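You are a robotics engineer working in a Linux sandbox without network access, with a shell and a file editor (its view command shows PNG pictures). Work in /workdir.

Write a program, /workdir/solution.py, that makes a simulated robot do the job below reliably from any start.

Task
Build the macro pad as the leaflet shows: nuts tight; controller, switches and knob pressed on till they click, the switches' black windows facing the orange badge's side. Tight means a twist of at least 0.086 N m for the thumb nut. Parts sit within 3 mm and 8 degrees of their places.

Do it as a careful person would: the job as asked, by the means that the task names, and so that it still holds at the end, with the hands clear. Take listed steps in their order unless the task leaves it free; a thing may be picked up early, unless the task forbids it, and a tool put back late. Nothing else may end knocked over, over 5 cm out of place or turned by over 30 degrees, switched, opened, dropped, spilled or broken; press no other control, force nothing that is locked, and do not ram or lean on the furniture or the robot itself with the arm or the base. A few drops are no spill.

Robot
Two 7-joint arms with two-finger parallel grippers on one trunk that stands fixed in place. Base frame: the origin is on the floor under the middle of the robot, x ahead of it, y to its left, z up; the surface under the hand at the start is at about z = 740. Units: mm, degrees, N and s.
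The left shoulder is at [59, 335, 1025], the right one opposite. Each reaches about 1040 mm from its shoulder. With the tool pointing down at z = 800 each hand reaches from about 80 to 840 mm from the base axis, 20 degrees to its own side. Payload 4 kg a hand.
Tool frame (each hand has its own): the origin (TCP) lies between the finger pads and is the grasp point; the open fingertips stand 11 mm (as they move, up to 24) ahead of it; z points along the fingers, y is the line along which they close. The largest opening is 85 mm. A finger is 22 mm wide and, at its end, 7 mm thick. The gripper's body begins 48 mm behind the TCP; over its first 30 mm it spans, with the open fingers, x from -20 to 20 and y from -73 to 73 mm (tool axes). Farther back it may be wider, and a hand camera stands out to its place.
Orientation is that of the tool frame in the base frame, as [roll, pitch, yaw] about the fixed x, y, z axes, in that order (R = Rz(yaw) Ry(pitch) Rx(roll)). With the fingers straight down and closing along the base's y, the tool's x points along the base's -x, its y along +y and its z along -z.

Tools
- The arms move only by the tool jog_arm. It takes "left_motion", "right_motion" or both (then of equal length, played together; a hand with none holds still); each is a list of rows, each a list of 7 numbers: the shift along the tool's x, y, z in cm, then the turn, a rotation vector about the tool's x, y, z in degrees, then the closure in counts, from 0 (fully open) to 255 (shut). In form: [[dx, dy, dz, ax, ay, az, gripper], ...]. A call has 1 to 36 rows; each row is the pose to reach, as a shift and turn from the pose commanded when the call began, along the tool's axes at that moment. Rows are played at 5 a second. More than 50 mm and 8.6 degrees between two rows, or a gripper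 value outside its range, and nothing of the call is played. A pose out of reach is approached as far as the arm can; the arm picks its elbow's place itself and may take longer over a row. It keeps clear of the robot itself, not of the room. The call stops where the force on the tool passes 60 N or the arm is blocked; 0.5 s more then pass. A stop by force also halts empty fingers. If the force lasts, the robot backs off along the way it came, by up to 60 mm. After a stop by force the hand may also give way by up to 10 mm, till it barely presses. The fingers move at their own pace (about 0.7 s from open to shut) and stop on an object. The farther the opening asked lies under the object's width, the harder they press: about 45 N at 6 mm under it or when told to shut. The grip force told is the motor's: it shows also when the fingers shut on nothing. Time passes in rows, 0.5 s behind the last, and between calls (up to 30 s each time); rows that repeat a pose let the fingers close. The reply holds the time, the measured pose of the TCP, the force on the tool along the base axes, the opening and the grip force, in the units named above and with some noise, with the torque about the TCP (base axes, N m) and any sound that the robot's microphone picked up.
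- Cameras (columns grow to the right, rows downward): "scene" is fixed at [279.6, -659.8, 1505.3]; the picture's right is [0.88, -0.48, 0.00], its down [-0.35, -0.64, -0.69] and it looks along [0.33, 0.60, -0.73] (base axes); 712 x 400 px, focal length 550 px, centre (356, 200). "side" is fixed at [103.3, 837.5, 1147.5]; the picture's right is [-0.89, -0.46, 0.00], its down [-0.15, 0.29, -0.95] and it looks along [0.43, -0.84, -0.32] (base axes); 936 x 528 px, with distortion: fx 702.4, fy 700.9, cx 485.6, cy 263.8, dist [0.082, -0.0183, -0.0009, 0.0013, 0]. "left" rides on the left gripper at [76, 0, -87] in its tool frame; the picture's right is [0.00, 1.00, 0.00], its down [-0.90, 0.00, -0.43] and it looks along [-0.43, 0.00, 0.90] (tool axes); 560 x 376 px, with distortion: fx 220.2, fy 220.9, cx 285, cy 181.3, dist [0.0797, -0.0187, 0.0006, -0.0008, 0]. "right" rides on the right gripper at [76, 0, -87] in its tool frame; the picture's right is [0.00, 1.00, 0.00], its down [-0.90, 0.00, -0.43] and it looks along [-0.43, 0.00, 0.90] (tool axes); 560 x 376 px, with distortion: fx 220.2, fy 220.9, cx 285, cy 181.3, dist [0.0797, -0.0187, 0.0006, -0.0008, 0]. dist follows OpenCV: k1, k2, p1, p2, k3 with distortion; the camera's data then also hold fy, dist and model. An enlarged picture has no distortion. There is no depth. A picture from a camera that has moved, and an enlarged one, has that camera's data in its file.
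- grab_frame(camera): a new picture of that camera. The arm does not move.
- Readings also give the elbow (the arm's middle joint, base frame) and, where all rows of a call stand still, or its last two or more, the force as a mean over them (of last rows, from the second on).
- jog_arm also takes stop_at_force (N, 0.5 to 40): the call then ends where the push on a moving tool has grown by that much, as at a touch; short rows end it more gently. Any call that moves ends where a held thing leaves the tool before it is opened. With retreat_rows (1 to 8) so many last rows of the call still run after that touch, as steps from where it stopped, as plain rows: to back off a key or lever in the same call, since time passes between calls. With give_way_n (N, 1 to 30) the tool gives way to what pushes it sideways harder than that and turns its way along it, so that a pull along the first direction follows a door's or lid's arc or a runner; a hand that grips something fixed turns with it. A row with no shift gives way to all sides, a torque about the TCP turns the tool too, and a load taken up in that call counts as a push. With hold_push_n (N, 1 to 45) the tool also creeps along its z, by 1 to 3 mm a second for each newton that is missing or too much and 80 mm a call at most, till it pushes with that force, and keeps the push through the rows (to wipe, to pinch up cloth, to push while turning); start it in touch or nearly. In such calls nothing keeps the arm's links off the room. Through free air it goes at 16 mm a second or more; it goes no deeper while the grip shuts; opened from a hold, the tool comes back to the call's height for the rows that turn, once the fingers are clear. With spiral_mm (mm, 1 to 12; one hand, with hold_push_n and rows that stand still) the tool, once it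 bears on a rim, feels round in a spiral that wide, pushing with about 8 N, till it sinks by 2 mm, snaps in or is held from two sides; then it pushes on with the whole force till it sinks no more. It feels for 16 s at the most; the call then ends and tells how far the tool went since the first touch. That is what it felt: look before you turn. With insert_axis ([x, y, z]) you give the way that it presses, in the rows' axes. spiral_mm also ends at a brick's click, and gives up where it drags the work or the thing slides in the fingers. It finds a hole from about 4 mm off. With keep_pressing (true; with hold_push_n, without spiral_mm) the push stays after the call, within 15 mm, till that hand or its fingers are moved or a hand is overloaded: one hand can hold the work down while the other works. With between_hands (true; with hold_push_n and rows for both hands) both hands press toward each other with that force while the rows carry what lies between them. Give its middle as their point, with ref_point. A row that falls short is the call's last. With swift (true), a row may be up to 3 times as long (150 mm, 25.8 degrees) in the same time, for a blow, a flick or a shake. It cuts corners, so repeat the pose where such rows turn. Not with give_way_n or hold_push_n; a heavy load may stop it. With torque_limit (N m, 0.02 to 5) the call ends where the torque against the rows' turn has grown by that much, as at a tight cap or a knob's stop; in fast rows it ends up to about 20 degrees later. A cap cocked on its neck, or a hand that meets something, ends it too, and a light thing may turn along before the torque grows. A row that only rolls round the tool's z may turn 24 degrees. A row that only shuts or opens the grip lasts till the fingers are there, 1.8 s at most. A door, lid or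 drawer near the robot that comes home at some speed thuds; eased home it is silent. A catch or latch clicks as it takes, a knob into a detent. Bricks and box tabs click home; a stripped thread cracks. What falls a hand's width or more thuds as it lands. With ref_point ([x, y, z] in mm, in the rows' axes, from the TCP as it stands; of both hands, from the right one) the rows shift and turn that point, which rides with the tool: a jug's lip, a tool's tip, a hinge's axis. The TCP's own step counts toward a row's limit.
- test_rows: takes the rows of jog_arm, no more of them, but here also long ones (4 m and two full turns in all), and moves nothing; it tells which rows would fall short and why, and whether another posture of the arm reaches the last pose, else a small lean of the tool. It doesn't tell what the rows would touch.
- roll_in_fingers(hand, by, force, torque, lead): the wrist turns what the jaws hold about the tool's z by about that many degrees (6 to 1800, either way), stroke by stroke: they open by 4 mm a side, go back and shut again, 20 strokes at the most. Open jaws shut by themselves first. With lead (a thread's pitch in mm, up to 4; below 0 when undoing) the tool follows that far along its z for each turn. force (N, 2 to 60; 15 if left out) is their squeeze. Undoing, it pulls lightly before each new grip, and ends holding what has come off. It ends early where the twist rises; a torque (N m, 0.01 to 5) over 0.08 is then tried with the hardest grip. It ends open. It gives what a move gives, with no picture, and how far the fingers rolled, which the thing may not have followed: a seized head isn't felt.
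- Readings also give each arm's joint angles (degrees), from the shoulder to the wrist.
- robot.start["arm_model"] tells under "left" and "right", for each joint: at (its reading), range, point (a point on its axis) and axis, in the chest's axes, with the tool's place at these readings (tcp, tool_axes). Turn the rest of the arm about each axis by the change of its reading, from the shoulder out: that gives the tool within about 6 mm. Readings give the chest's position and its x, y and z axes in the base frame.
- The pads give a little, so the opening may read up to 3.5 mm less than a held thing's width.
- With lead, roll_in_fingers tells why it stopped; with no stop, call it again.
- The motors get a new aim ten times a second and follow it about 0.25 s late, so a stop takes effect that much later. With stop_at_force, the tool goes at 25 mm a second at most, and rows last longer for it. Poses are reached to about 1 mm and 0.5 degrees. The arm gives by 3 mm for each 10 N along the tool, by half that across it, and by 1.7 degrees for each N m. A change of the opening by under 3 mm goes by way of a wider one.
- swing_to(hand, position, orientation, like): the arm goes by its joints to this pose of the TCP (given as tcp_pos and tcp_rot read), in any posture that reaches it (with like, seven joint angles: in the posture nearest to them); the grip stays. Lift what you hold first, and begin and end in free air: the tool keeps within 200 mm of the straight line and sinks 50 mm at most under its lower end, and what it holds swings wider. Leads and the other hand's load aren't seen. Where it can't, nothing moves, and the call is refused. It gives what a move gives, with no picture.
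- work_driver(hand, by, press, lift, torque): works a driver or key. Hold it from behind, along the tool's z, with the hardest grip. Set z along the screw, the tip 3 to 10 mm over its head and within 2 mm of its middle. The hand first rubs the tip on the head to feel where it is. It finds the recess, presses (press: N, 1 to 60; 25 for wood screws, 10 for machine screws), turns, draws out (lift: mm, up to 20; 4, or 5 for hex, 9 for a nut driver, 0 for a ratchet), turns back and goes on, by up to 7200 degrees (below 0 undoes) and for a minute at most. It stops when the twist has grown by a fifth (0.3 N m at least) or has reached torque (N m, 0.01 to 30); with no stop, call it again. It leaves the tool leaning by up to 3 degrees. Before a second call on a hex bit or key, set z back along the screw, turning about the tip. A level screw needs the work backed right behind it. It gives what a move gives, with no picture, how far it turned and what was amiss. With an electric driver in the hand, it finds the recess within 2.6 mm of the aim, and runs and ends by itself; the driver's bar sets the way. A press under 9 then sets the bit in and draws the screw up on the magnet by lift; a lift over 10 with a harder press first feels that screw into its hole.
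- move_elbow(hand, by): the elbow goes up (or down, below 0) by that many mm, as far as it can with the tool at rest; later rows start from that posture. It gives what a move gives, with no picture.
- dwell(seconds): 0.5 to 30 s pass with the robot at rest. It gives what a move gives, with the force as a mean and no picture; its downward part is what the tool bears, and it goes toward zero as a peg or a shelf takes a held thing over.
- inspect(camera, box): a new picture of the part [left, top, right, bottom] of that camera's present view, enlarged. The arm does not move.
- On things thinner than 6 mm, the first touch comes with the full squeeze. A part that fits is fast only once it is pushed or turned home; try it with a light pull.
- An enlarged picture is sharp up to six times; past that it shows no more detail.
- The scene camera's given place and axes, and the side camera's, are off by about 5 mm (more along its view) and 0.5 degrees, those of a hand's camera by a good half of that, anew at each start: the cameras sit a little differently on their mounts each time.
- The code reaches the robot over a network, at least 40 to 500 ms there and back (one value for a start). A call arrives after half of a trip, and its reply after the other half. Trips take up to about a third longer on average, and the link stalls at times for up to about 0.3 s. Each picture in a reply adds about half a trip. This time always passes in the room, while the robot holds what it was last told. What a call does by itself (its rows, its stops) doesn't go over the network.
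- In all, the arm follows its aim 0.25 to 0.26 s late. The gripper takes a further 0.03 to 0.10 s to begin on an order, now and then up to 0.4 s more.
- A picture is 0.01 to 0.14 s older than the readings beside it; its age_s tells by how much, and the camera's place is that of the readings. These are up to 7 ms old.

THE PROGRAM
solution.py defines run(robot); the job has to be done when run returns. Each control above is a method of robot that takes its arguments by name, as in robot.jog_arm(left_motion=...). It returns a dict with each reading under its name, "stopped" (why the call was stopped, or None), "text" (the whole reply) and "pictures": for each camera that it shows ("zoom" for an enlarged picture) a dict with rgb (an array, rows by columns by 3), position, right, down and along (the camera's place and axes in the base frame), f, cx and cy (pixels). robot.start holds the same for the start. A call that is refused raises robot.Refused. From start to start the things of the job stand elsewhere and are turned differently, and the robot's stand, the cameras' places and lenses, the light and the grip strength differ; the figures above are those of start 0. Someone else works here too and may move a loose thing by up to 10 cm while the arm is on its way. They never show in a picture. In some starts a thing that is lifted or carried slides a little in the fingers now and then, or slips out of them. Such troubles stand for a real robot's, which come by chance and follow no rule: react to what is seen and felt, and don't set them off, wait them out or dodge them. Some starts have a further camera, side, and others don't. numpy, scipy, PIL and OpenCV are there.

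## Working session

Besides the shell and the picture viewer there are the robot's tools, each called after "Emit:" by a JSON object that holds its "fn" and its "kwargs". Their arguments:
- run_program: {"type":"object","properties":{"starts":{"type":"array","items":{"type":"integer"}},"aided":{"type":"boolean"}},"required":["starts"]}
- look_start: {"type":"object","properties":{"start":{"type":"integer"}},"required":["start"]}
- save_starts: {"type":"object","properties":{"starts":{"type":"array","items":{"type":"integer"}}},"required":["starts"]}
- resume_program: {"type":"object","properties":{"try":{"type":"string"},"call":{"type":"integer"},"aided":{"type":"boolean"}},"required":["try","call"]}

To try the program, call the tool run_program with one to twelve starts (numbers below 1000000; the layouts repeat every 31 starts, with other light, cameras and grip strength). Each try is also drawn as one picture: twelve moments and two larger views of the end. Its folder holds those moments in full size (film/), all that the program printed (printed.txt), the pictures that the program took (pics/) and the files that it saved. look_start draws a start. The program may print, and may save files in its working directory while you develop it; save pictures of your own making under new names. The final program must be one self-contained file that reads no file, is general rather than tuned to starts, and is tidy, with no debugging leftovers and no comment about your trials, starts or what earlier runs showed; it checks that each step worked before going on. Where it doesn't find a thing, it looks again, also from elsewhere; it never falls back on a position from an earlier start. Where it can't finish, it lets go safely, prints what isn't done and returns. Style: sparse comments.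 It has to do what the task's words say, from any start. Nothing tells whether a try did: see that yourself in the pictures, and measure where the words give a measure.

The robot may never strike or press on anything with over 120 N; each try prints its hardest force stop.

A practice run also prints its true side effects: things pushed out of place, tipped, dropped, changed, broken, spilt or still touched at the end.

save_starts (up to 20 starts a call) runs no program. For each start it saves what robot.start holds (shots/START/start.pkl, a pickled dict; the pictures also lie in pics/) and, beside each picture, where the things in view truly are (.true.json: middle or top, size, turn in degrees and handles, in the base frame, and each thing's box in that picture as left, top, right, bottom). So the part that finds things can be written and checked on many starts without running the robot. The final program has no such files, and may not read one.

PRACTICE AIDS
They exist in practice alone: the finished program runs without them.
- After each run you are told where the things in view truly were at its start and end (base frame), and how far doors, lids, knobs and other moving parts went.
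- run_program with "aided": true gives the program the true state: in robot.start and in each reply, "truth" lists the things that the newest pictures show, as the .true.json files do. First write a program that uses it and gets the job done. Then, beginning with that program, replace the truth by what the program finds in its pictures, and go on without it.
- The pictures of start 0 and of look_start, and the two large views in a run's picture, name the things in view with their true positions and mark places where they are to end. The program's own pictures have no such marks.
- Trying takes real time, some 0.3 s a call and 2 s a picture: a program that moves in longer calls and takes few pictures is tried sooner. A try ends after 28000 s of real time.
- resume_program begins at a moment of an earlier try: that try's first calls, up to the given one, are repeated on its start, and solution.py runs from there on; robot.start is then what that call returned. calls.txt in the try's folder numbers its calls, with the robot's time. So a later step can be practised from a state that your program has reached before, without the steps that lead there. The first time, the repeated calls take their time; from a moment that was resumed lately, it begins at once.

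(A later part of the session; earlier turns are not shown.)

```bash
cd /workdir && wc -l src/*.py && cat src/g_job.py
```

```text
   443 src/a_core.py
   434 src/b_fit.py
    76 src/c_parts.py
   288 src/d_chart.py
   106 src/e_grips.py
   229 src/f_hands.py
   711 src/g_job.py
  2287 total


# ---------------------------------------------------------------- the stack of plates

class Stacker(Hands):
    def __init__(self, robot):
        super().__init__(robot)
        self.stack, self.mounted = [], []
        self.loose, self.berths = {}, []

    def blockers(self, plate):
        """The mounted parts, for the top plate at this pose."""
        return [(plate.raised(-PLATES[-1].seat) @ slot.pose, slot.shape.solids) for slot in self.mounted]

    def due(self):
        """The plate that goes on next."""
        return next((sheet for sheet in [BASE] + PLATES if sheet not in self.stack), None)

    def locate(self, sheet):
        """Where the chart shows a plate that is not yet on the stack."""
        if sheet not in self.loose:
            others = [self.locate(plate) for plate in PLATES] if sheet is BASE else [] if sheet is self.due() else [self.pad]
            self.loose[sheet] = self.chart.find_sheet(sheet, [pose for pose in others if pose])
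        return self.loose[sheet]

    def view_along(self, arm, sheet, pose, places=(-52, 52), zoom=2.6):
        points = pose([(x, 0, sheet.thick) for x in places])
        return [self.peek(arm, point, zoom) for point in points[::1 if norm(points[0] - arm.aim.p) < norm(points[-1] - arm.aim.p) else -1]]

    def measure(self, arm, sheet, guess):
        """The pose of a plate from a rough guess, and the pictures that showed it."""
        if guess is None:
            raise Setback(f"the {sheet.name} is not in sight")
        views = self.view_along(arm, sheet, guess)
        level = guess.level().at_height(self.table)
        lying = [guess] + [level.raised(z) for z in (0, 7, 13, 24)]
        leaning = [level.raised(12) @ Pose((0, 0, 0), turn(tilt)) for tilt in ((0, 9, 0), (0, -9, 0), (18, 0, 0), (-18, 0, 0))]
        rounds = [(lying, 0), (leaning, 0), (lying, 10), (lying, -10), (lying[:3], 20), (lying[:3], -20), (lying[:3], 38), (lying[:3], -38)]
        doubt = (9, 9, 5, 6, 6, 9)
        if sheet is BASE:
            rounds, doubt = [([level], shift) for shift in (0, 10, -10)], (9, 9, 0.3, 0.2, 0.2, 9)
        found = []
        for starts, shift in rounds:
            fits = [refine(sheet, start, views, (6, 4, 2.5, 1.5, 0.8, 0.5), (start, doubt)) for q in starts for start in [q @ Pose(EX * shift)]]
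            pose = best_fit(fits)[0]
            found += [refine(sheet, start, views, (1.5, 0.8, 0.5), (start, doubt), self.blockers(start)) for start in (pose, flipped(pose))]
            pose, score = best_fit(found)
            if score > 0.82:
                break
        note(sheet.name, pose, "scores", [round(fit[1], 2) for fit in found], "from guess", pose.p - guess.p)
        if score < 0.6:
            raise Setback(f"the {sheet.name} is not where it was seen")
        return pose, views

    def take_sheet(self, arm, sheet, pose, views, onward=lambda grip: math.inf):
        clutter = Clutter(views, pose(sheet.corners), self.table, 115)
        for other, at in self.loose.items():
            if at and other is not sheet:
                clutter.add_plate(at, other.thick)
        floor = self.table
        if self.pad:
            top = self.stack[-1].seat + self.stack[-1].thick
            clutter.add_pad(self.pad, top)
            floor += top * bool(np.abs(self.pad.inv()(pose(box(60, 0, (0,))))[:, 1]).max() < 6 and pose.p[2] > floor + top - 2)
        grip = self.choose(arm, [(0, sheet_grips(sheet, pose, floor))], clutter, onward)
        self.take(arm, sheet, pose, grip)
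        self.loose.pop(sheet, None)
        if pose.tilt < 2.5 and abs(pose.p[2] - self.table - RACK) < 2 and all(norm(pose.p - berth.p) > 30 for berth in self.berths):
            self.berths.append(pose.level().at_height(self.table + RACK))
        return grip

    def put_sheet_aside(self, arm):
        """Lays the held plate where one lay on the rack, or else on bare table."""
        sheet, now = arm.load, arm.pose @ arm.held
        near = vec(470, 0, 0) if sheet is BASE else self.pad.p + EY * 120 * arm.side
        arms = self.arms if sheet is BASE else {arm, self.handiest(self.pad.p)}
        places = []
        for by in range(-90, 91, 15):
            R = rz(now.yaw + by)
            spot, cost = self.bare_spot(near, 52 if sheet is BASE else 46, arms, span=R[:, 0] * 72)
            places.append((cost + abs(by), Pose(spot, R)))
        others = [self.locate(plate) for plate in PLATES if plate not in self.stack and plate is not sheet]
        for berth in self.berths if sheet is not BASE else ():
            if all(beyond(other, berth(box(80, 20, (0,)))).min() > 10 for other in others if other):
                places += [(abs(wrap(at.yaw - now.yaw)) / 3 + norm(at.p - arm.shoulder) / 2 - 600, at) for at in (berth, flipped(berth))]
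        options = []
        for cost, at in places:
            awkward = sum(not arm.reaches(at @ Pose(EZ * 20, tool_down(way))) for way in (0, 180))
            cost += (0, 60, 900)[awkward] + 2000 * (sheet is BASE and not self.well_placed(at))
            options.append((cost, at @ arm.held.inv()))
        tool = self.cheapest(arm, options, arm.opening)
        if tool is None:
            raise Setback(f"there is no room for the {sheet.name}")
        self.set_down(arm, tool, 45)
        self.loose[sheet] = tool @ arm.held
        self.chart.occupy(self.loose[sheet])

    def cover_of(self, arm, sheet, pose):
        """Another plate that lies over this one, with its pose and pictures."""
        points = pose(level_grid((0, 0), sheet.thick / 2, 4, 47, 15).reshape(-1, 3))
        for other in PLATES:
            guess = None if other is sheet or other in self.stack else self.locate(other)
            if guess and beyond(guess, points).min() < 5:
                try:
                    at, views = self.measure(arm, other, guess)
                except Setback:
                    continue
                self.loose[other] = at
                shared = points[beyond(at, points) < 1.5]
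                if len(shared) and at.inv()(shared)[:, 2].mean() < other.thick / 2:
                    return other, at, views
        return None

    def uncover(self, sheet, *also):
        """Measures a loose plate, after moving aside any that lies over it."""
        for _ in PLATES:
            guess = self.locate(sheet)
            arm = self.handiest(guess.p, *also) if guess else None
            pose, views = self.measure(arm, sheet, guess)
            self.loose[sheet] = pose
            cover = self.cover_of(arm, sheet, pose)
            if not cover:
                return arm, pose, views
            self.take_sheet(arm, *cover)
            self.put_sheet_aside(arm)
        raise Setback(f"the {sheet.name} stays covered")

    def well_placed(self, base):
        ends = base([(-70, 0, 0), (70, 0, 0)])
        near = all(norm((end - arm.shoulder)[:2]) < 706 for end in ends for arm in self.arms) and ends[:, 0].min() > 315
        return near and all(self.works_at(self.handiest(point), point) for point in base([(x, y, 0) for x, y in STUDS + [(0, 0)]]))

    def place_base(self):
        """Finds the base, and brings it to the middle if the hands could not work on it."""
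        for _ in range(3):
            arm = self.handiest(self.locate(BASE).p) if self.locate(BASE) else None
            pose, views = self.measure(arm, BASE, self.locate(BASE))
            if self.well_placed(pose):
                self.follow_pad(views, pose)
                self.stack.append(BASE)
                del self.loose[BASE]
                return
            self.take_sheet(arm, BASE, pose, views)
            self.put_sheet_aside(arm)
        raise Setback("the base is still out of reach")

    def follow_pad(self, views, pose):
        """Takes the pad's pose from that of its top plate and from the studs' tips."""
        pad = pose.level().at_height(self.table)
        if not self.mounted:
            pad = refine(Flat(STUD_TIPS), pad, views, (0.9, 0.6), (pad, (0.4, 0.4, 0.05, 0.02, 0.02, 0.3)))[0].level()
        self.pad = pad.at_height(self.table)

    def find_pad(self):
        """Measures the pad anew, and returns pictures of all of it."""
        top = self.stack[-1]
        for again in (False, True):
            arm, guess = self.handiest(self.pad.p), self.pad.raised(top.seat)
            views = self.view_along(arm, top, guess, (-68, 0, 68), 2.3)
            pose, score = refine(top, guess, views, (3, 2, 1.2, 0.7, 0.5), (guess, (3, 3, 0.2, 0.1, 0.1, 2)), self.blockers(guess))
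            note("pad", guess.inv() @ pose, score)
            if score > 0.55 or again:
                self.follow_pad(views, pose)
                return views
            cover = self.due() and self.locate(self.due())
            if cover and norm((cover.p - self.pad.p)[:2]) < 70:
                return views
            found = self.chart.find_sheet(top) or guess
            self.pad = self.measure(self.handiest(found.p), top, found)[0].level().at_height(self.table)

    def beside_pad(self, arm, tool):
        options = [self.over(tool).moved(self.pad.R[:, 1] * y) for y in (-78, 78)]
        return self.cheapest(arm, [(self.effort(arm, q) - min(self.chart.room[self.chart.cell(q.p)], 40) / 20, q) for q in options], arm.opening)

    def check_held_plate(self, arm):
        """Corrects the held plate's pose by a picture, and makes sure that the pad is still beside it."""
        sheet, guess, camera = arm.load, arm.pose @ arm.held, View(arm.lens, arm)
        end = min((1, -1), key=lambda end: norm(guess(EX * 92 * end) - camera.pos) + 1000 * (camera.margin(camera.project(guess(EX * 92 * end))) < 8))
        view = arm.look(guess(EX * 62 * end), 1.4)
        fits = []
        for x, pitch in ((0, 0), (0, 6), (0, -6), (5, 0), (-5, 0), (0, 14), (0, -14)):
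            start = guess @ Pose((x, 0, 0), turn([0, pitch, 0]))
            fits.append(refine(sheet, start, [view], (3, 2, 1.2, 0.7, 0.5), (start, (4, 1, 2, 1, 4, 1.5))))
            if fits[-1][1] > 0.9:
                break
        pose, score = best_fit(fits)
        top, below = self.stack[-1], self.pad.raised(self.stack[-1].seat)
        seen, clear = refine(top, below, [view], (3, 1.5, 0.8), (below, (3, 3, 0.2, 0.1, 0.1, 2)), [(pose, sheet.solids)])
        note("held", guess.inv() @ pose, score, len(fits), "pad", below.inv() @ seen, clear, "view", view.n)
        if score < 0.6:
            return False
        arm.held = arm.pose.inv() @ pose
        if clear < 0.4 or norm(seen.p - below.p) > 3:
            raise Setback("the pad is not where it was")
        return True

    def lower_plate(self, arm, sheet):
        """Brings the held plate onto the studs and tells whether it went on."""
        for _ in range(3):
            seat = self.pad.raised(sheet.seat)
            stage = self.beside_pad(arm, seat @ arm.held.inv())
            if stage is None:
                return False
            self.travel(arm, stage, rest=2)
            if not self.check_held_plate(arm):
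                return False
            tool = seat @ arm.held.inv()
            if not self.allows(arm, tool, arm.opening):
                return False
            hover = tool.raised(STUD_TOP + 3 - sheet.seat)
            self.travel(arm, hover.raised(8))
            arm.move(hover, step=4)
            self.align(arm, hover)
            arm.feel(tool.raised(2.5), 4, 2.5)
            note("lowered", seat.inv() @ arm.pose @ arm.held)
            if (arm.pose @ arm.held).p[2] - self.table < STUD_TOP - 3:
                self.let_go(arm)
                return True
            arm.move(hover.raised(6), step=5)
        raise Setback(f"the {sheet.name} did not go onto the studs")

    @staticmethod
    def align(arm, goal):
        """Nudges the tool until the holes at both ends of its plate are over the studs."""
        for _ in range(5):
            off, spin = (goal.p - arm.pose.p) * vec(1, 1, 0), rotvec(goal.R @ arm.pose.R.T)
            if norm(off) + abs(spin[2]) * 1.43 <= 0.55:
                return
            arm.play([Pose(arm.aim.p + 0.7 * off, turn(0.7 * spin) @ arm.aim.R)] * 2)

    def press_at(self, arm, point, force):
        """Presses down with shut fingers; returns how far above the point they stopped."""
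        tool = self.cheapest(arm, [(self.effort(arm, q), q) for way in (90, -90)
                                   for q in [Pose(point + EZ * tip_ahead(0), tool_down(self.pad.yaw + way))]], 0)
        if tool is None:
            raise Setback("the place to press is out of reach")
        self.travel(arm, tool.raised(22), grip=0)
        arm.move(tool.raised(8), step=5)
        arm.feel(tool.raised(-10), force, 2.5)
        height = arm.pose.p[2] - tool.p[2]
        arm.move(Pose(arm.aim.p, tool.R).at_height(tool.p[2] + 20))
        return height

    def seat_plate(self, arm, sheet):
        """Tells whether the plate lies flat on the stack, if need be after a light press on its high end."""
        seat = self.pad.raised(sheet.seat)
        for _ in range(3):
            views = self.view_along(arm, sheet, seat)
            starts = [seat @ Pose((0, 0, z), turn([0, pitch, 0])) for z, pitch in ((0, 0), (4, 0), (4, 3), (4, -3))]
            pose, score = best_fit(refine(sheet, start, views, (2, 1.2, 0.7, 0.5), (start, (2, 2, 3, 3, 3, 2))) for start in starts)
            ends = np.array([(-80, 0, sheet.thick), (80, 0, sheet.thick)])
            off = pose(ends) - seat(ends)
            note("laid", seat.inv() @ pose, score, "ends", off[:, 2])
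            if score < 0.6 or np.abs(off[:, :2]).max() > 2.5 or off[:, 2].min() < -2.5:
                break
            if off[:, 2].max() < 1.6:
                self.stack.append(sheet)
                self.loose.pop(sheet, None)
                self.follow_pad(views, pose)
                return True
            self.press_at(arm, pose(ends)[off[:, 2].argmax()], 6)
        return False

    def lay_plate(self, sheet):
        for _ in range(4):
            arm, pose, views = self.uncover(sheet, self.pad.p)
            if norm((pose.p - self.pad.p)[:2]) < 3 and abs(wrap(pose.yaw - self.pad.yaw)) < 3 and self.seat_plate(arm, sheet):
                return

            def onward(grip):
                tool = self.pad.raised(sheet.seat) @ pose.inv() @ grip.tool
                return self.effort(arm, tool, grip.tool) if self.allows(arm, tool, grip.width) and self.beside_pad(arm, tool) else math.inf

            if not (self.take_sheet(arm, sheet, pose, views, onward).final and self.lower_plate(arm, sheet)):
                self.put_sheet_aside(arm)
            elif self.seat_plate(arm, sheet):
                return
            else:
                break
        raise Setback(f"the {sheet.name} does not lie flat on the stack")

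    def board_offset(self):
        """How far the circuit board lies off under the outermost cut-outs of the switch plate."""
< truncated lines 293-437 >
...seat)
        pose, score = refine(PLATES[-1], top, [view], (2.5, 1.5, 0.8, 0.5), (top, (2, 2, 0.1, 0.1, 0.1, 1)), self.blockers(top))
        note("slot", slot.name, top.inv() @ pose, score, "view", view.n)
        if score < 0.3:
            raise Setback("the pad is not where it was")
        self.pad = pad = pose.level().at_height(self.table)
        if slot.marks:
            pad, score = refine(slot.marks, pad, [view], (0.8, 0.5), (pad, (0.4, 0.4, 0.05, 0.02, 0.02, 0.02)))
            note("marks", self.pad.inv()(pad.p), score)
        return pad @ slot.pose

    def mount(self, arm, slot):
        """Makes the held part fast in its slot. Returns False if it has to be gripped anew first."""
        hold = slot.shape.hold
        for _ in range(3):
            stage = self.stage(arm, self.mounting_turn(arm, slot, arm.held), (self.pad @ slot.pose).p)
            if stage is None:
                return False
            self.travel(arm, stage, rest=2)
            if not self.check_held(arm):
                return False
            target = self.find_slot(arm, slot)
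            R = self.mounting_turn(arm, slot, arm.held)
            tool = Pose(target.p - R @ arm.held.p, R)
            self.travel(arm, tool.raised(hold.hover + 7))
            for _ in range(2):
                arm.move(tool.raised(hold.hover), step=3.5)
                arm.settle(tool)
                if (self.screw_on if slot.shape is NUT else self.press_on)(arm, slot, tool):
                    return True
                arm.move(arm.aim.raised(3), step=3)
        raise Setback(f"the {slot.name} did not go into its place")

    def press_on(self, arm, slot, tool):
        hold, clicks = slot.shape.hold, self.link.clicks
        for force in (8, 16, 28):
            arm.feel(tool.raised(-8), force, 2)
            note("pressed", force, tool.inv()(arm.pose.p) * vec(1, 1, -1), arm.force)
            height = arm.pose.p[2] - tool.p[2]
            if self.link.clicks > clicks or height > hold.rim:
                break
        if self.link.clicks == clicks and height > 2.5:
            return False
        facing = [done for done in self.mounted if abs(done.pose.p[0] - slot.pose.p[0]) < 1 and done.shape is not NUT]
        for other in facing:
            arm.play([arm.aim.moved(0.9 * unit(self.pad.R @ (slot.pose.p - other.pose.p)))])
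        self.let_go(arm, 3.2)
        for loose in [slot] + facing:
            if self.link.clicks <= clicks and not self.press_home(arm, loose) and loose is slot:
                raise Setback(f"the {slot.name} did not click home")
        return True

    def press_home(self, arm, slot):
        """Presses on a part in its slot with the fingertips and tells whether it is home."""
        hold, clicks = slot.shape.hold, self.link.clicks
        height = self.press_at(arm, (self.pad @ slot.pose)((0, hold.tips[1] / 2, hold.top)), 25)
        note("pressed with the fingertips", float(height), self.link.clicks - clicks)
        return self.link.clicks > clicks or abs(height) < 1

    def screw_on(self, arm, slot, tool):
        for force in (3, 8):
            met = arm.feel(tool.raised(0.5), force, 1.5)
            note("nut at", force, met, tool.inv()(arm.pose.p) * vec(1, 1, -1))
            if met and arm.pose.p[2] - tool.p[2] < NUT.hold.rim:
                self.tighten(arm, slot)
                return True
        return False

    def tighten(self, arm, slot):
        """Spins the nut down in quick strokes, tightens it slowly with the hardest grip, and feels where its top is.

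        The open fingers turn back above the nut, clear of its neighbour and of the knob's shaft. They close as low
        as the controller's sockets let them."""
        arm.load, tight, stalls = None, False, 0
        middle = arm.aim.at_height(self.table + DECK + (5.5 if slot.pose.p[0] < 0 else 4.4) + tip_ahead(0))
        arm.set_grip(0)
        firm, apart = max(NUT.hold.width - 260 / max(arm.read("grip_force"), 10), 0), NUT.hold.width + 6.5
        for _ in range(14):
            high = arm.aim.p[2] - middle.p[2]
            stroke = [(roll, high, firm) for roll in (*range(0, 145, 24), 144)] + [(144, high, apart)]
            stroke += [(roll, 12.5, apart) for roll in (*range(144, -145, -24), -144)] + [(-144, 0, apart)] * 3
            stroke += [(roll, 0, firm) for roll in range(-144, 1, 24)]
            poses = [Pose(middle.p + EZ * lift, middle.R @ rz(roll)) for roll, lift, _ in stroke]
            reply = arm.play(poses, [opening for _, _, opening in stroke], torque_limit=0.06)
            note("stroke", arm.pose.p, arm.force, arm.opening, arm.read("grip_force"), round(rotvec(middle.R.T @ arm.pose.R)[2]), reply["stopped"])
            stalls = stalls + 1 if reply["twisted"] and 0 < rotvec(middle.R.T @ arm.pose.R)[2] < 75 else 0
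            if arm.opening < NUT.hold.width - 2:
                break
            if reply["stopped"] or reply["short"]:
                if not self.regrip_nut(arm, middle, apart):
                    break
                reply = arm.play([middle @ Pose((0, 0, 0), rz(roll)) for roll in range(2, 61, 2)], torque_limit=NUT_TWIST)
                note("tightened", arm.read("grip_force"), arm.pose.p, arm.force, arm.opening, round(rotvec(middle.R.T @ arm.pose.R)[2]), reply["stopped"])
                tight = arm.opening > NUT.hold.width - 2 and (reply["twisted"] or stalls > 3)
                if tight:
                    arm.play([arm.aim @ Pose((0, 0, 0), rz(roll)) for roll in (2, 4, 6, 8, 10, 12, 12)])
                    note("twist", arm.read("ft_torque")[2], extra(self.link.last))
                if tight or not self.regrip_nut(arm, middle, apart):
                    break
        arm.set_grip(apart)
        arm.move(arm.aim.raised(25))
        height = self.press_at(arm, (self.pad @ slot.pose)((0, 0, NUT.hold.top)), 3)
        note("nut top", float(height))
        if not tight or abs(height) > 1.2:
            raise Setback(f"the {slot.name} did not come tight")

    @staticmethod
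    def regrip_nut(arm, tool, apart):
        """Lets go of the nut, turns back above it and tells whether the hardest grip got it again."""
        arm.set_grip(apart)
        arm.move(arm.aim.raised(12.5), tool.raised(12.5))
        if arm.feel(tool, 6, 4.2):
            note("regrip met", tool.inv()(arm.pose.p), arm.force)
            return False
        arm.set_grip(0)
        return arm.opening > NUT.hold.width - 2

    def finish_in_place(self, arm, slot, pose):
        """Tells whether a part that already sits in its slot could be made fast there."""
        shape, off = slot.shape, (self.pad @ slot.pose).inv() @ pose
        if norm(off.p[:2]) > 2 or off.tilt > 10 or off.p[2] > shape.hold.hover + 1.5 or (abs(off.yaw) > 8 and not shape.round):
            return False
        if shape is not NUT:
            return self.press_home(arm, slot)
        tool = Pose(pose(NUT.hold.tips) + EZ * tip_ahead(0), self.mounting_turn(arm, slot, None))
        self.travel(arm, tool.raised(20), NUT.hold.width + 6)
        if arm.feel(tool, 3.5):
            return False
        self.tighten(arm, slot)
        return True

    @staticmethod
    def awkwardness(arm, shape, pose):
        """What it costs that the arm lacks good ways to take a part that lies so."""
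        if pose.tilt > 50:
            ways = [Pose(pose.p + EZ * 20, tool_down(bearing(pose.R[:, 2]) + way, lean)) for way, lean in ((180, 32), (0, -45))]
            return 20 * (not arm.reaches(ways[0])) + 3 * (not arm.reaches(ways[1]))
        return 0 if shape.round else 3 * sum(not arm.reaches(grip.tool) for grip in final_grips(shape, pose.level(), 0))

    def put_part_aside(self, arm, arms):
        """Sets the held part down on bare table, as upright as the wrist can."""
        shape, held = arm.load, arm.held
        avoid = [(s.point, 48) for s in self.chart.sightings] + [(self.pad((x, 0, 0)), 100) for x in (-60, 0, 60)]
        costs, options, tool = release_costs(shape, held), [], None
        for near in ((arm.aim.p + self.pad.p) / 2, vec(580, 60 * arm.side, 0), vec(520, 220 * arm.side, 0), vec(480, -60 * arm.side, 0)):
            spot, crowd = self.bare_spot(near, 45, arms, avoid)
            for yaw, (lean, cost) in product(range(0, 360, 15), zip(LEANS, costs)):
                R = tool_down(yaw, lean)
                way = Pose(spot - R @ held(shape.middle), R)
                way = way.raised(self.table - (way @ held)(shape.corners)[:, 2].min())
                options.append((self.effort(arm, way) + self.awkwardness(arm, shape, way @ held) + cost + crowd / 100, way))
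            tool = self.cheapest(arm, options, arm.opening + SPARE_OPENING)
            if any(way is tool and cost < costs.min() + 16 for cost, way in options):
                break
        if tool is None:
            raise Setback(f"there is no room for the {shape.name}")
        self.set_down(arm, tool, 16)
        self.chart.sightings.append(Sighting(vec(*(tool @ held)(shape.middle)[:2], self.table + 10), {shape: 2.0}, 0, 35))

    def fit_part(self, slot):
        self.wanted = shape = slot.shape
        for _ in range(7):
            arm, pose, above = self.find_part(slot)
            if self.finish_in_place(arm, slot, pose):
                self.mounted.append(slot)
                return
            clutter = Clutter([above], pose(shape.corners), self.table, 45)
            clutter.add_pad(self.pad, DECK)
            floor = max(pose(shape.corners)[:, 2].min(), self.table + DECK * bool(beyond(self.pad, pose(shape.middle)) < 0))
            place = (self.pad @ slot.pose).p

            def onward(grip):
                held = grip.tool.inv() @ pose
                R = self.mounting_turn(arm, slot, held)
                tool = Pose(place - R @ held.p, R)
                return self.effort(arm, tool, grip.tool) if arm.reaches(tool, 3) and arm.reaches(self.over(tool)) and self.stage(arm, R, place) else math.inf

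            kinds = (0, final_grips), (25, moving_grips), (90, rough_grips)
            grip = self.choose(arm, [(least, kind(shape, pose, floor)) for least, kind in kinds], clutter, onward)
            self.take(arm, shape, pose, grip)
            if grip.final and self.mount(arm, slot):
                self.mounted.append(slot)
                return
            self.put_part_aside(arm, {arm, self.handiest(place)})
        raise Setback(f"the {slot.name} did not go into its place")

    def take_stock(self):
        """Surveys the table and the pad afresh."""
        self.survey()
        self.loose = {}
        if self.pad is None:
            return
        views = self.find_pad()
        self.chart.sightings = [s for s in self.chart.sightings if beyond(self.pad, s.point) > 7 and abs(s.point[1]) < WORKPLACE]
        if self.wanted:
            strays = sorted((stray for view in views for stray in spot_strays(view, self.pad, self.mounted)), key=lambda stray: -stray[0])
            close = [Sighting(point, {self.wanted: area / 60}, 0, 0) for area, point in strays if beyond(self.pad, point) < 4]
            close += [seen for view in views for seen in spot_things(view, self.table) if 4 < beyond(self.pad, seen.point) < 20]
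            close = [seen for k, seen in enumerate(close) if all(norm((seen.point - other.point)[:2]) > 11 for other in close[:k])]
            for seen in close:
                note("stray", self.pad.inv()(seen.point), {shape.name: round(odds, 2) for shape, odds in seen.odds.items()})
                self.chart.forget(seen.point)
            self.chart.sightings += close
            for seen in self.chart.sightings:
                seen.odds[self.wanted] = max(seen.odds.get(self.wanted, 0), 0.04)

    def check_work(self):
        """Looks the pad over and presses on any part that looks wrong, or on all if clicks are missing."""
        views = self.find_pad()
        wrong = [self.pad.inv()(point) for view in views for _, point in spot_strays(view, self.pad, self.mounted)]
        note("check", wrong, "clicks", self.link.clicks)
        snapped = [slot for slot in SLOTS if slot.shape is not NUT]
        for slot in snapped:
            if slot not in self.mounted:
                self.fit_part(slot)
            elif self.link.clicks < len(snapped) or any(norm((point - slot.pose.p)[:2]) < 8 for point in wrong):
                if not self.press_home(self.handiest(self.pad.p), slot):
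                    self.mounted.remove(slot)
                    self.wanted = slot.shape
                    raise Setback(f"the {slot.name} is not home")

    def free_hands(self):
        """Puts down whatever is held: in a good place if it can, or else where the hand is."""
        for arm in self.arms:
            arm.resync()
            if arm.load and arm.holds():
                try:
                    self.put_part_aside(arm, [arm]) if arm.load in SHAPES else self.put_sheet_aside(arm)
                except Setback:
                    if arm.holds():
                        arm.feel(arm.aim.at_height(self.table), 2.5, 4.5)
                        self.let_go(arm)
            arm.load = None

    def steps(self):
        yield "survey of the table", self.survey
        for arm in self.arms:
            yield f"calibration of the {arm.name} camera", partial(self.calibrate, arm)
        yield BASE.name, self.place_base
        for sheet in PLATES:
            yield sheet.name, partial(self.lay_plate, sheet)
        yield "squaring of the stack", self.square_stack
        yield "survey of the small parts", self.take_stock
        for slot in SLOTS:
            yield slot.name, partial(self.fit_part, slot)
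        yield "final check", self.check_work

    def persist(self, name, step):
        for attempt in range(12):
            try:
                if attempt:
                    self.free_hands()
                    self.take_stock()
                step()
                return True
            except Exception as trouble:
                print(f"{name}: {trouble}")
                note("TROUBLE", trouble_text(trouble))
        return False

    def build(self):
        """Does the steps in their order and returns the names of those that are not done."""
        steps = list(self.steps())
        for k, (name, step) in enumerate(steps):
            note("STEP", k, name, checkpoint(self, k))
            if not self.persist(name, step):
                return [name for name, _ in steps[k:]]
        return []

    def finish(self):
        for action in (self.free_hands, *(partial(self.park, arm) for arm in self.arms)):
            for _ in range(3):
                try:
                    action()
                    break
                except Setback as trouble:
                    print(f"While clearing the hands: {trouble}")


def run(robot):
    builder = Builder(robot)
    left = builder.build()
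    builder.finish()
    print("Not done: " + ", ".join(left) if left else "The macro pad is built.")
```

```bash
cd /workdir && cat src/d_chart.py
```

```text
# ---------------------------------------------------------------- what lies where

TABLE_TINT = vec(0.955, 1.012, 1.033)


def white_gains(views):
    tint = np.median([np.median(view.rgb.reshape(-1, 3), 0) for view in views], 0)
    return np.clip(TABLE_TINT / (tint / tint.mean()), 0.85, 1.18)


def components(mask):
    n, label, stats, middles = cv2.connectedComponentsWithStats(mask.astype(np.uint8), connectivity=4)
    return label, [(k, stats[k], middles[k]) for k in range(1, n)]


class Sighting:
    """A small thing in a picture, with the odds of its being each kind of part."""

    def __init__(self, point, odds, quality, leeway=16):
        self.point, self.odds, self.quality, self.leeway = point, odds, quality, leeway


def ramp(value, low, high):
    return float(np.clip((value - low) / (high - low), 0, 1))


def bore_contrast(view, point):
    """How much the surroundings of the point look like an even bright ring round a dark hole."""
    grid = level_grid(point, point[2], 0.6, 45)
    light, paint = view.sample(grid, light_map(view))[0], view.sample(grid, paint_map(view, "brass"))[0]
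    r = np.linalg.norm(level_grid((0, 0), 0, 0.6, 25), axis=2)
    hole, ring = ((mask / mask.sum()).astype(np.float32) for mask in (r < 1.4, (r > 3.4) & (r < 6.6)))
    mean = cv2.filter2D(light, -1, ring)
    spread = np.sqrt(np.maximum(cv2.filter2D(light * light, -1, ring) - mean * mean, 0))
    contrast = (mean - cv2.filter2D(light, -1, hole)) / (spread + 0.04) * cv2.filter2D(paint, -1, ring)
    return float(contrast[12:-12, 12:-12].max())


def spot_things(view, table):
    scale = pixels_per_mm(view)
    masks = {colour: paint_map(view, colour) > 0.5 for colour in ("brass", "green", "red")}
    masks["yellow"] = masks["brass"] & (paint_map(view, "lemon") > 0.5)
    masks["dark"] = dark_mask(view)
    r = np.linalg.norm(level_grid((0, 0), 0, 0.8, 55), axis=2)
    found = []
    for colour in ("brass", "green", "red", "dark"):
        gap, thin = (int(mm * scale + 0.5) for mm in ((5.0, 4.5) if colour == "dark" else (1.0, 2.3)))
        label, parts = components(grow(shrink(grow(masks[colour], gap), gap + thin), thin))
        for k, (left, top, wide, high, count), middle in parts:
            point = view.on_level(middle, table + 10)
            pixel = (point - view.pos) @ view.axes[2] / view.f[0]
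            if not 30 < count * pixel ** 2 < 1100 or max(wide, high) * pixel > 52 or view.margin(np.array([[left, top], [left + wide, top + high]])).min() < 3:
                continue
            if not unblocked(view, point + drum((7, 0), sides=6)).all():
                continue
            seen = {name: view.sample(level_grid(point, point[2], 0.8, 55), mask.astype(np.uint8))[0] for name, mask in masks.items()}
            area = {name: mask[r < 13].sum() * 0.64 for name, mask in seen.items()}
            alone = {name: 1 - 0.9 * ramp(mask[(r > 16) & (r < 21)].mean(), 0.03, 0.3) for name, mask in seen.items()}
            short, long = sorted(np.multiply(cv2.minAreaRect(np.argwhere(label == k))[1], pixel))
            odds = {}
            if colour == "brass":
                odds[NUT] = (0.15 * ramp(area["brass"], 60, 140) + 0.85 * ramp(bore_contrast(view, point), 2.5, 6)) * alone["brass"]
            if colour == "red":
                odds[KNOB] = ramp(area["red"], 30, 220) * alone["red"]
            if colour == "dark":
                odds[CONTROLLER] = 0.1 + 0.9 * ramp(long, 22, 30) * ramp(short, 11, 15) * (1 - ramp(area["yellow"] + area["green"], 40, 90))
            for shape in (YELLOW, GREEN):
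                fill = 0.75 * ramp(area[shape.colour], 5, 130) + 0.25 * ramp(area["dark"], 20, 160) * (colour == "dark" or area[shape.colour] > 5)
                odds[shape] = fill * alone[shape.colour] * (1 - 0.8 * max(odds.get(NUT, 0), odds.get(CONTROLLER, 0)))
            slant = norm((point - view.pos)[:2]) / (view.pos[2] - table)
            twin = next((s for s in found if norm(point - s.point) < 11), None)
            if twin:
                twin.odds = {**odds, **twin.odds}
            else:
                found.append(Sighting(point, odds, min(view.margin(middle) * pixel, 22) / 20 - slant))
    return found


def compare_with_built(view, pad, mounted):
    """Two masks: where the picture's colours differ from what has been built so far, and where it shows mounted parts."""
    colours = ("", "any", "blue", "brass", "green", "red", "shiny")
    label = np.zeros(view.rgb.shape[:2], np.uint8)

    def draw(points, colour):
        cv2.fillConvexPoly(label, cv2.convexHull((view.project(pad(points)) * 16).astype(np.int32)), colours.index(colour), shift=4)

    draw(box(HALF_LENGTH + 1, HALF_WIDTH + 1, (0, DECK)), "any")
    draw(tapered((HALF_LENGTH - 0.5, HALF_WIDTH - 0.5, DECK), cut=4), "blue")
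    for x, y, w, h in WINDOWS + [(x, y, 14.4, 14.4) for x, y in KEYS]:
        draw(box(w / 2, h / 2, (DECK, DECK + 3.6 * (h > 30))) + (x, y, 0), "any")
    for points in [drum((2.6, DECK), (2.2, STUD_TOP), at=stud) for stud in STUDS] + [drum((3.6, DECK), (3.6, 35), at=(61, 0))]:
        draw(points, "any")
    for slot in sorted(mounted, key=lambda slot: -norm(pad(slot.pose.p) - view.pos)):
        paint = {"yellow": "brass"}.get(slot.shape.colour, slot.shape.colour)
        for solid in sorted(slot.shape.solids, key=lambda solid: solid.corners[:, 2].mean()):
            corners = slot.pose(solid.corners)
            if corners[:, 2].max() > DECK:
                shades = {PAINT: "shiny" if slot.shape is NUT else paint, FACE: paint, PIT: "shiny"}
                draw(corners.clip((-np.inf, -np.inf, DECK)), shades.get(solid.shade, ""))
    wrong = np.zeros(label.shape, bool)
    for k, colour in list(enumerate(colours))[2:6]:
        wrong |= (label == k) & (paint_map(view, colour) < 0.3)
    for k, colour in ((3, "yellow"), (4, "green"), (5, "red")):
        wrong |= (label != k) & (paint_map(view, colour) > 0.6) & ((label != 1) | (colour != "green"))
    scale = view.f[0] / norm(view.pos - pad.p)
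    wrong = grow(shrink(grow(wrong & (label != 6), int(0.3 * scale)), int(1.3 * scale)), int(scale))
    return wrong, grow(label > 2, int(0.7 * scale)) & ~grow(wrong, int(2 * scale))


def spot_strays(view, pad, mounted):
    """Points on and beside the pad where something lies that does not belong there."""
    scale = view.f[0] / norm(view.pos - pad.p)
    wrong = compare_with_built(view, pad, mounted)[0]
    label, parts = components(grow(wrong, int(3 * scale)))
    points = []
    for k, _, middle in parts:
        point = view.on_level(middle, pad.p[2] + DECK + 6)
        if beyond(pad, point) > 2:
            point = view.on_level(middle, pad.p[2] + 10)
        area = (wrong & (label == k)).sum() / scale ** 2
        if area > 25 and beyond(pad, point) < 16 and unblocked(view, point[None]).all():
            points.append((area, point))
    return points


def socket_green(views, pad):
    """How green the board looks between the controller's sockets: near zero where something covers it."""
    strip = pad(level_grid((-61.1, 5.8), DECK, 1, 3, 21))
    view = min(views, key=lambda view: norm(view.pos - strip[1, 10]))
    return float(np.median(np.log(view.sample(strip)[0] + 12.0) @ vec(-0.5, 1, -0.5)))


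class Chart:
    """The table from above, pieced together from the hand cameras' pictures."""
    STEP = 2.0
    LAYERS = ("edge", "paper", "orange", "board", "blue")

    def __init__(self, table, views):
        self.table = table
        self.grid = level_grid((600, 0), table + 8, self.STEP, 401, 621)
        self.quality = np.full(self.grid.shape[:2], -np.inf)
        self.layer = {name: np.zeros(self.grid.shape[:2], np.float32) for name in self.LAYERS}
        self.views, self.sightings = list(views), []
        for view in views:
            self.paste(view)
        self.cards = self.find_cards()
        self.find_bare()
        for seen in sorted((s for view in views for s in spot_things(view, table)), key=lambda s: -s.quality):
            self.enter(seen)

    def enter(self, seen):
        """Adds a sighting; beside a better one, only as a second guess at what lies there."""
        twins = [s for s in self.sightings if norm(seen.point - s.point) < 15]
        if twins:
            seen.odds = {shape: odds / 3 for shape, odds in seen.odds.items()
                         if odds > 0.5 and all(s.odds.get(shape, 0) < odds / 4 for s in twins)}
        if seen.odds and self.card_height(seen.point) <= 0:
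            self.sightings.append(seen)

    def cell(self, points):
        index = np.round((np.asarray(points)[..., :2] - self.grid[0, 0, :2]) / self.STEP).astype(int)
        return tuple(np.moveaxis(np.clip(index, 0, vec(*self.quality.shape).astype(int) - 1), -1, 0))

    def paste(self, view):
        rgb = np.log(blur(view.rgb.astype(np.float32), 0.8 * pixels_per_mm(view)) + 12)
        warm = rgb[..., 0] - rgb[..., 2] - math.log(TABLE_TINT[0] / TABLE_TINT[2])
        paper = (warm > 0.045) & (rgb.max(2) - rgb.min(2) < 0.2) & (rgb.mean(2) > np.median(rgb) - 0.25)
        maps = [edge_map(view), paper.astype(np.float32)] + [paint_map(view, c) for c in self.LAYERS[2:]]
        away = self.grid - view.pos
        uv = view.project(self.grid)
        inside = view.margin(uv)
        quality = np.minimum(inside, 30) / 100 - np.hypot(away[..., 0], away[..., 1]) / -away[..., 2]
        better = (inside > 4) & (away @ view.axes[2] > 0) & (quality > self.quality)
        better[better] = unblocked(view, self.grid[better])
        self.quality[better] = quality[better]
        for name, image in zip(self.LAYERS, maps):
            self.layer[name][better] = image[tuple(np.round(uv[better]).astype(int).T[::-1])]

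    def find_bare(self):
        label, parts = components((self.layer["edge"] < 0.02) & np.isfinite(self.quality))
        bare = label == max(parts, key=lambda part: part[1][4])[0]
        specks, parts = components(~bare)
        bare |= np.isin(specks, [k for k, stats, _ in parts if stats[4] < 25])
        self.room = cv2.distanceTransform((bare & (self.card_height(self.grid) <= 0)).astype(np.uint8), cv2.DIST_L2, 5) * self.STEP

    def find_cards(self):
        """For each y, the x at which a card that leans away from the robot stands on the table."""
        label, parts = components(shrink(grow(self.layer["paper"] > 0.5, 1), 1))
        front = np.full(label.shape[1], 2000.0)
        for k, (left, top, wide, high, count), _ in parts:
            if self.grid[top + high - 1, 0, 0] > 900 and count > 600:
                edge = self.grid[(label == k).argmax(0)[left:left + wide], 0, 0]
                front[left:left + wide] = np.minimum(front[left:left + wide], np.maximum(edge, np.percentile(edge, 30) - 15) + 2)
        return front

    def card_height(self, points, margin=0):
        front = cv2.erode(self.cards[None], np.ones((1, 1 + margin), np.uint8))[0]
        return (np.asarray(points)[..., 0] + margin - front[self.cell(points)[1]]) * 1.9

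    def forget(self, point, radius=13):
        self.sightings = [s for s in self.sightings if norm((s.point - point)[:2]) > radius]

    def occupy(self, pose):
        self.room = np.minimum(self.room, np.maximum(beyond(pose, self.grid), 0))

    def sheet_guesses(self, sheet, count):
        """Places and turns at which the chart looks most like this plate."""
        if sheet is BASE:
            picture = np.clip(self.layer["edge"] / 0.05, 0, 1)
        else:
            picture = self.layer[sheet.colour or "paper"]
        x, y, _ = np.moveaxis(level_grid((0, 0), 0, self.STEP, 107), -1, 0)
        best, best_yaw = np.full(picture.shape, -1.0, np.float32), np.zeros(picture.shape)
        for yaw in range(0, 180, 4):
            c, s = math.cos(math.radians(yaw)), math.sin(math.radians(yaw))
            u, v = np.abs(c * x + s * y), np.abs(c * y - s * x)
            out = np.maximum(u - HALF_LENGTH, v - HALF_WIDTH)
            if sheet is BASE:
                plus, minus = np.abs(out - 1) < 3, ((out < -6) & (u < 72)) | ((out > 9) & (out < 13))
            else:
                window = (u < sheet.hollow[0] - 3) & (v < sheet.hollow[1] - 3)
                plus, minus = (out < 0) & ~window, window | ((out > 3) & (out < 9))
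            fit = cv2.filter2D(picture, -1, (plus / plus.sum() - minus / minus.sum()).astype(np.float32), borderType=cv2.BORDER_CONSTANT)
            best_yaw[fit > best] = yaw
            best = np.maximum(best, fit)
        best[self.card_height(self.grid) > 0] = -1
        guesses = []
        while len(guesses) < count and best.max() > 0.15:
            at = np.unravel_index(best.argmax(), best.shape)
            guesses.append((float(best[at]), Pose(self.grid[at], rz(best_yaw[at]))))
            best[np.linalg.norm(self.grid - self.grid[at], axis=2) < 30] = -1
        return guesses

    def find_sheet(self, sheet, besides=()):
        """The plate's pose as far as the chart's pictures tell it, or None."""
        found = []
        for likeness, guess in self.sheet_guesses(sheet, 6 if sheet is BASE else 3):
            if any(norm((guess.p - other.p)[:2]) < 25 for other in besides):
                continue
            views = [view for view in self.views if (view.margin(view.project(guess(box(70, 15, (0,))))) > 0).sum() >= 2]
            guess = guess.at_height(self.table + (0 if sheet is BASE else 8))
            doubt = (9, 9, 2, 1, 1, 9) if sheet is BASE else (9, 9, 6, 4, 4, 9)
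            for start in (guess, flipped(guess)) if views else ():
                pose, score = refine(sheet, start, views, (8, 5, 3, 2, 1.5), (start, doubt))
                found.append((score + likeness, score, pose))
        best = max(found, key=lambda f: f[0], default=None)
        note(sheet.name, "chart", best and (round(best[0] - best[1], 2), round(best[1], 2), best[2]))
        return best[2] if best and best[0] > 0.5 else None


class Clutter:
    """Rough heights of whatever lies round a part, from pictures taken from above."""

    def __init__(self, views, corners, table, half):
        self.table = table
        self.grid = level_grid(corners.mean(0), table + 9, 1.0, 2 * half + 1)
        self.height = np.zeros(self.grid.shape[:2])
        self.vivid = np.zeros(self.grid.shape[:2], bool)
        nearest = np.full(self.height.shape, np.inf)
        for view in views:
            scale = pixels_per_mm(view)
            own = cv2.fillConvexPoly(np.zeros(view.rgb.shape[:2], np.uint8), cv2.convexHull(view.project(corners).astype(np.int32)), 1)
            vivid = np.max([paint_map(view, colour) for colour in ("brass", "green", "red")], 0) > 0.5
            vivid = grow(shrink(vivid, int(scale)), int(2 * scale))
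            tall = vivid | grow(shrink(dark_mask(view), int(3 * scale)), int(3 * scale))
            image = np.dstack([np.where(tall, 16, 11 * np.clip((edge_map(view) - 0.035) / 0.04, 0, 1)), vivid])
            image[grow(own, int(2.6 * scale))] = 0
            seen, inside = view.sample(self.grid, image.astype(np.float32))
            away = np.where(inside > 2, np.linalg.norm((self.grid - view.pos)[..., :2], axis=2), np.inf)
            better = away < nearest
            nearest[better], self.height[better], self.vivid[better] = away[better], seen[better, 0], seen[better, 1] > 0.5

    def add_plate(self, pose, top):
        surface = pose.p[2] - self.table + top - (self.grid - pose.p)[..., :2] @ pose.R[:2, 2]
        self.height = np.where(beyond(pose, self.grid) < 1, surface + 8 * self.vivid, self.height)

    def add_pad(self, pad, top):
        self.add_plate(pad, top)
        for x, y, half_x, half_y, height in POSTS:
            inside = (np.abs(pad.inv()(self.grid)[..., :2] - (x, y)) < (half_x + 2, half_y + 2)).all(-1)
            self.height[inside] = np.maximum(self.height[inside], height)

    def cost(self, points):
        """How deep these points sink into other things, on average."""
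        index = np.clip(np.round(points[:, :2] - self.grid[0, 0, :2]).astype(int), 0, len(self.height) - 1)
        return float(np.clip(self.height[tuple(index.T)] + self.table - points[:, 2], 0, 6).mean())
```

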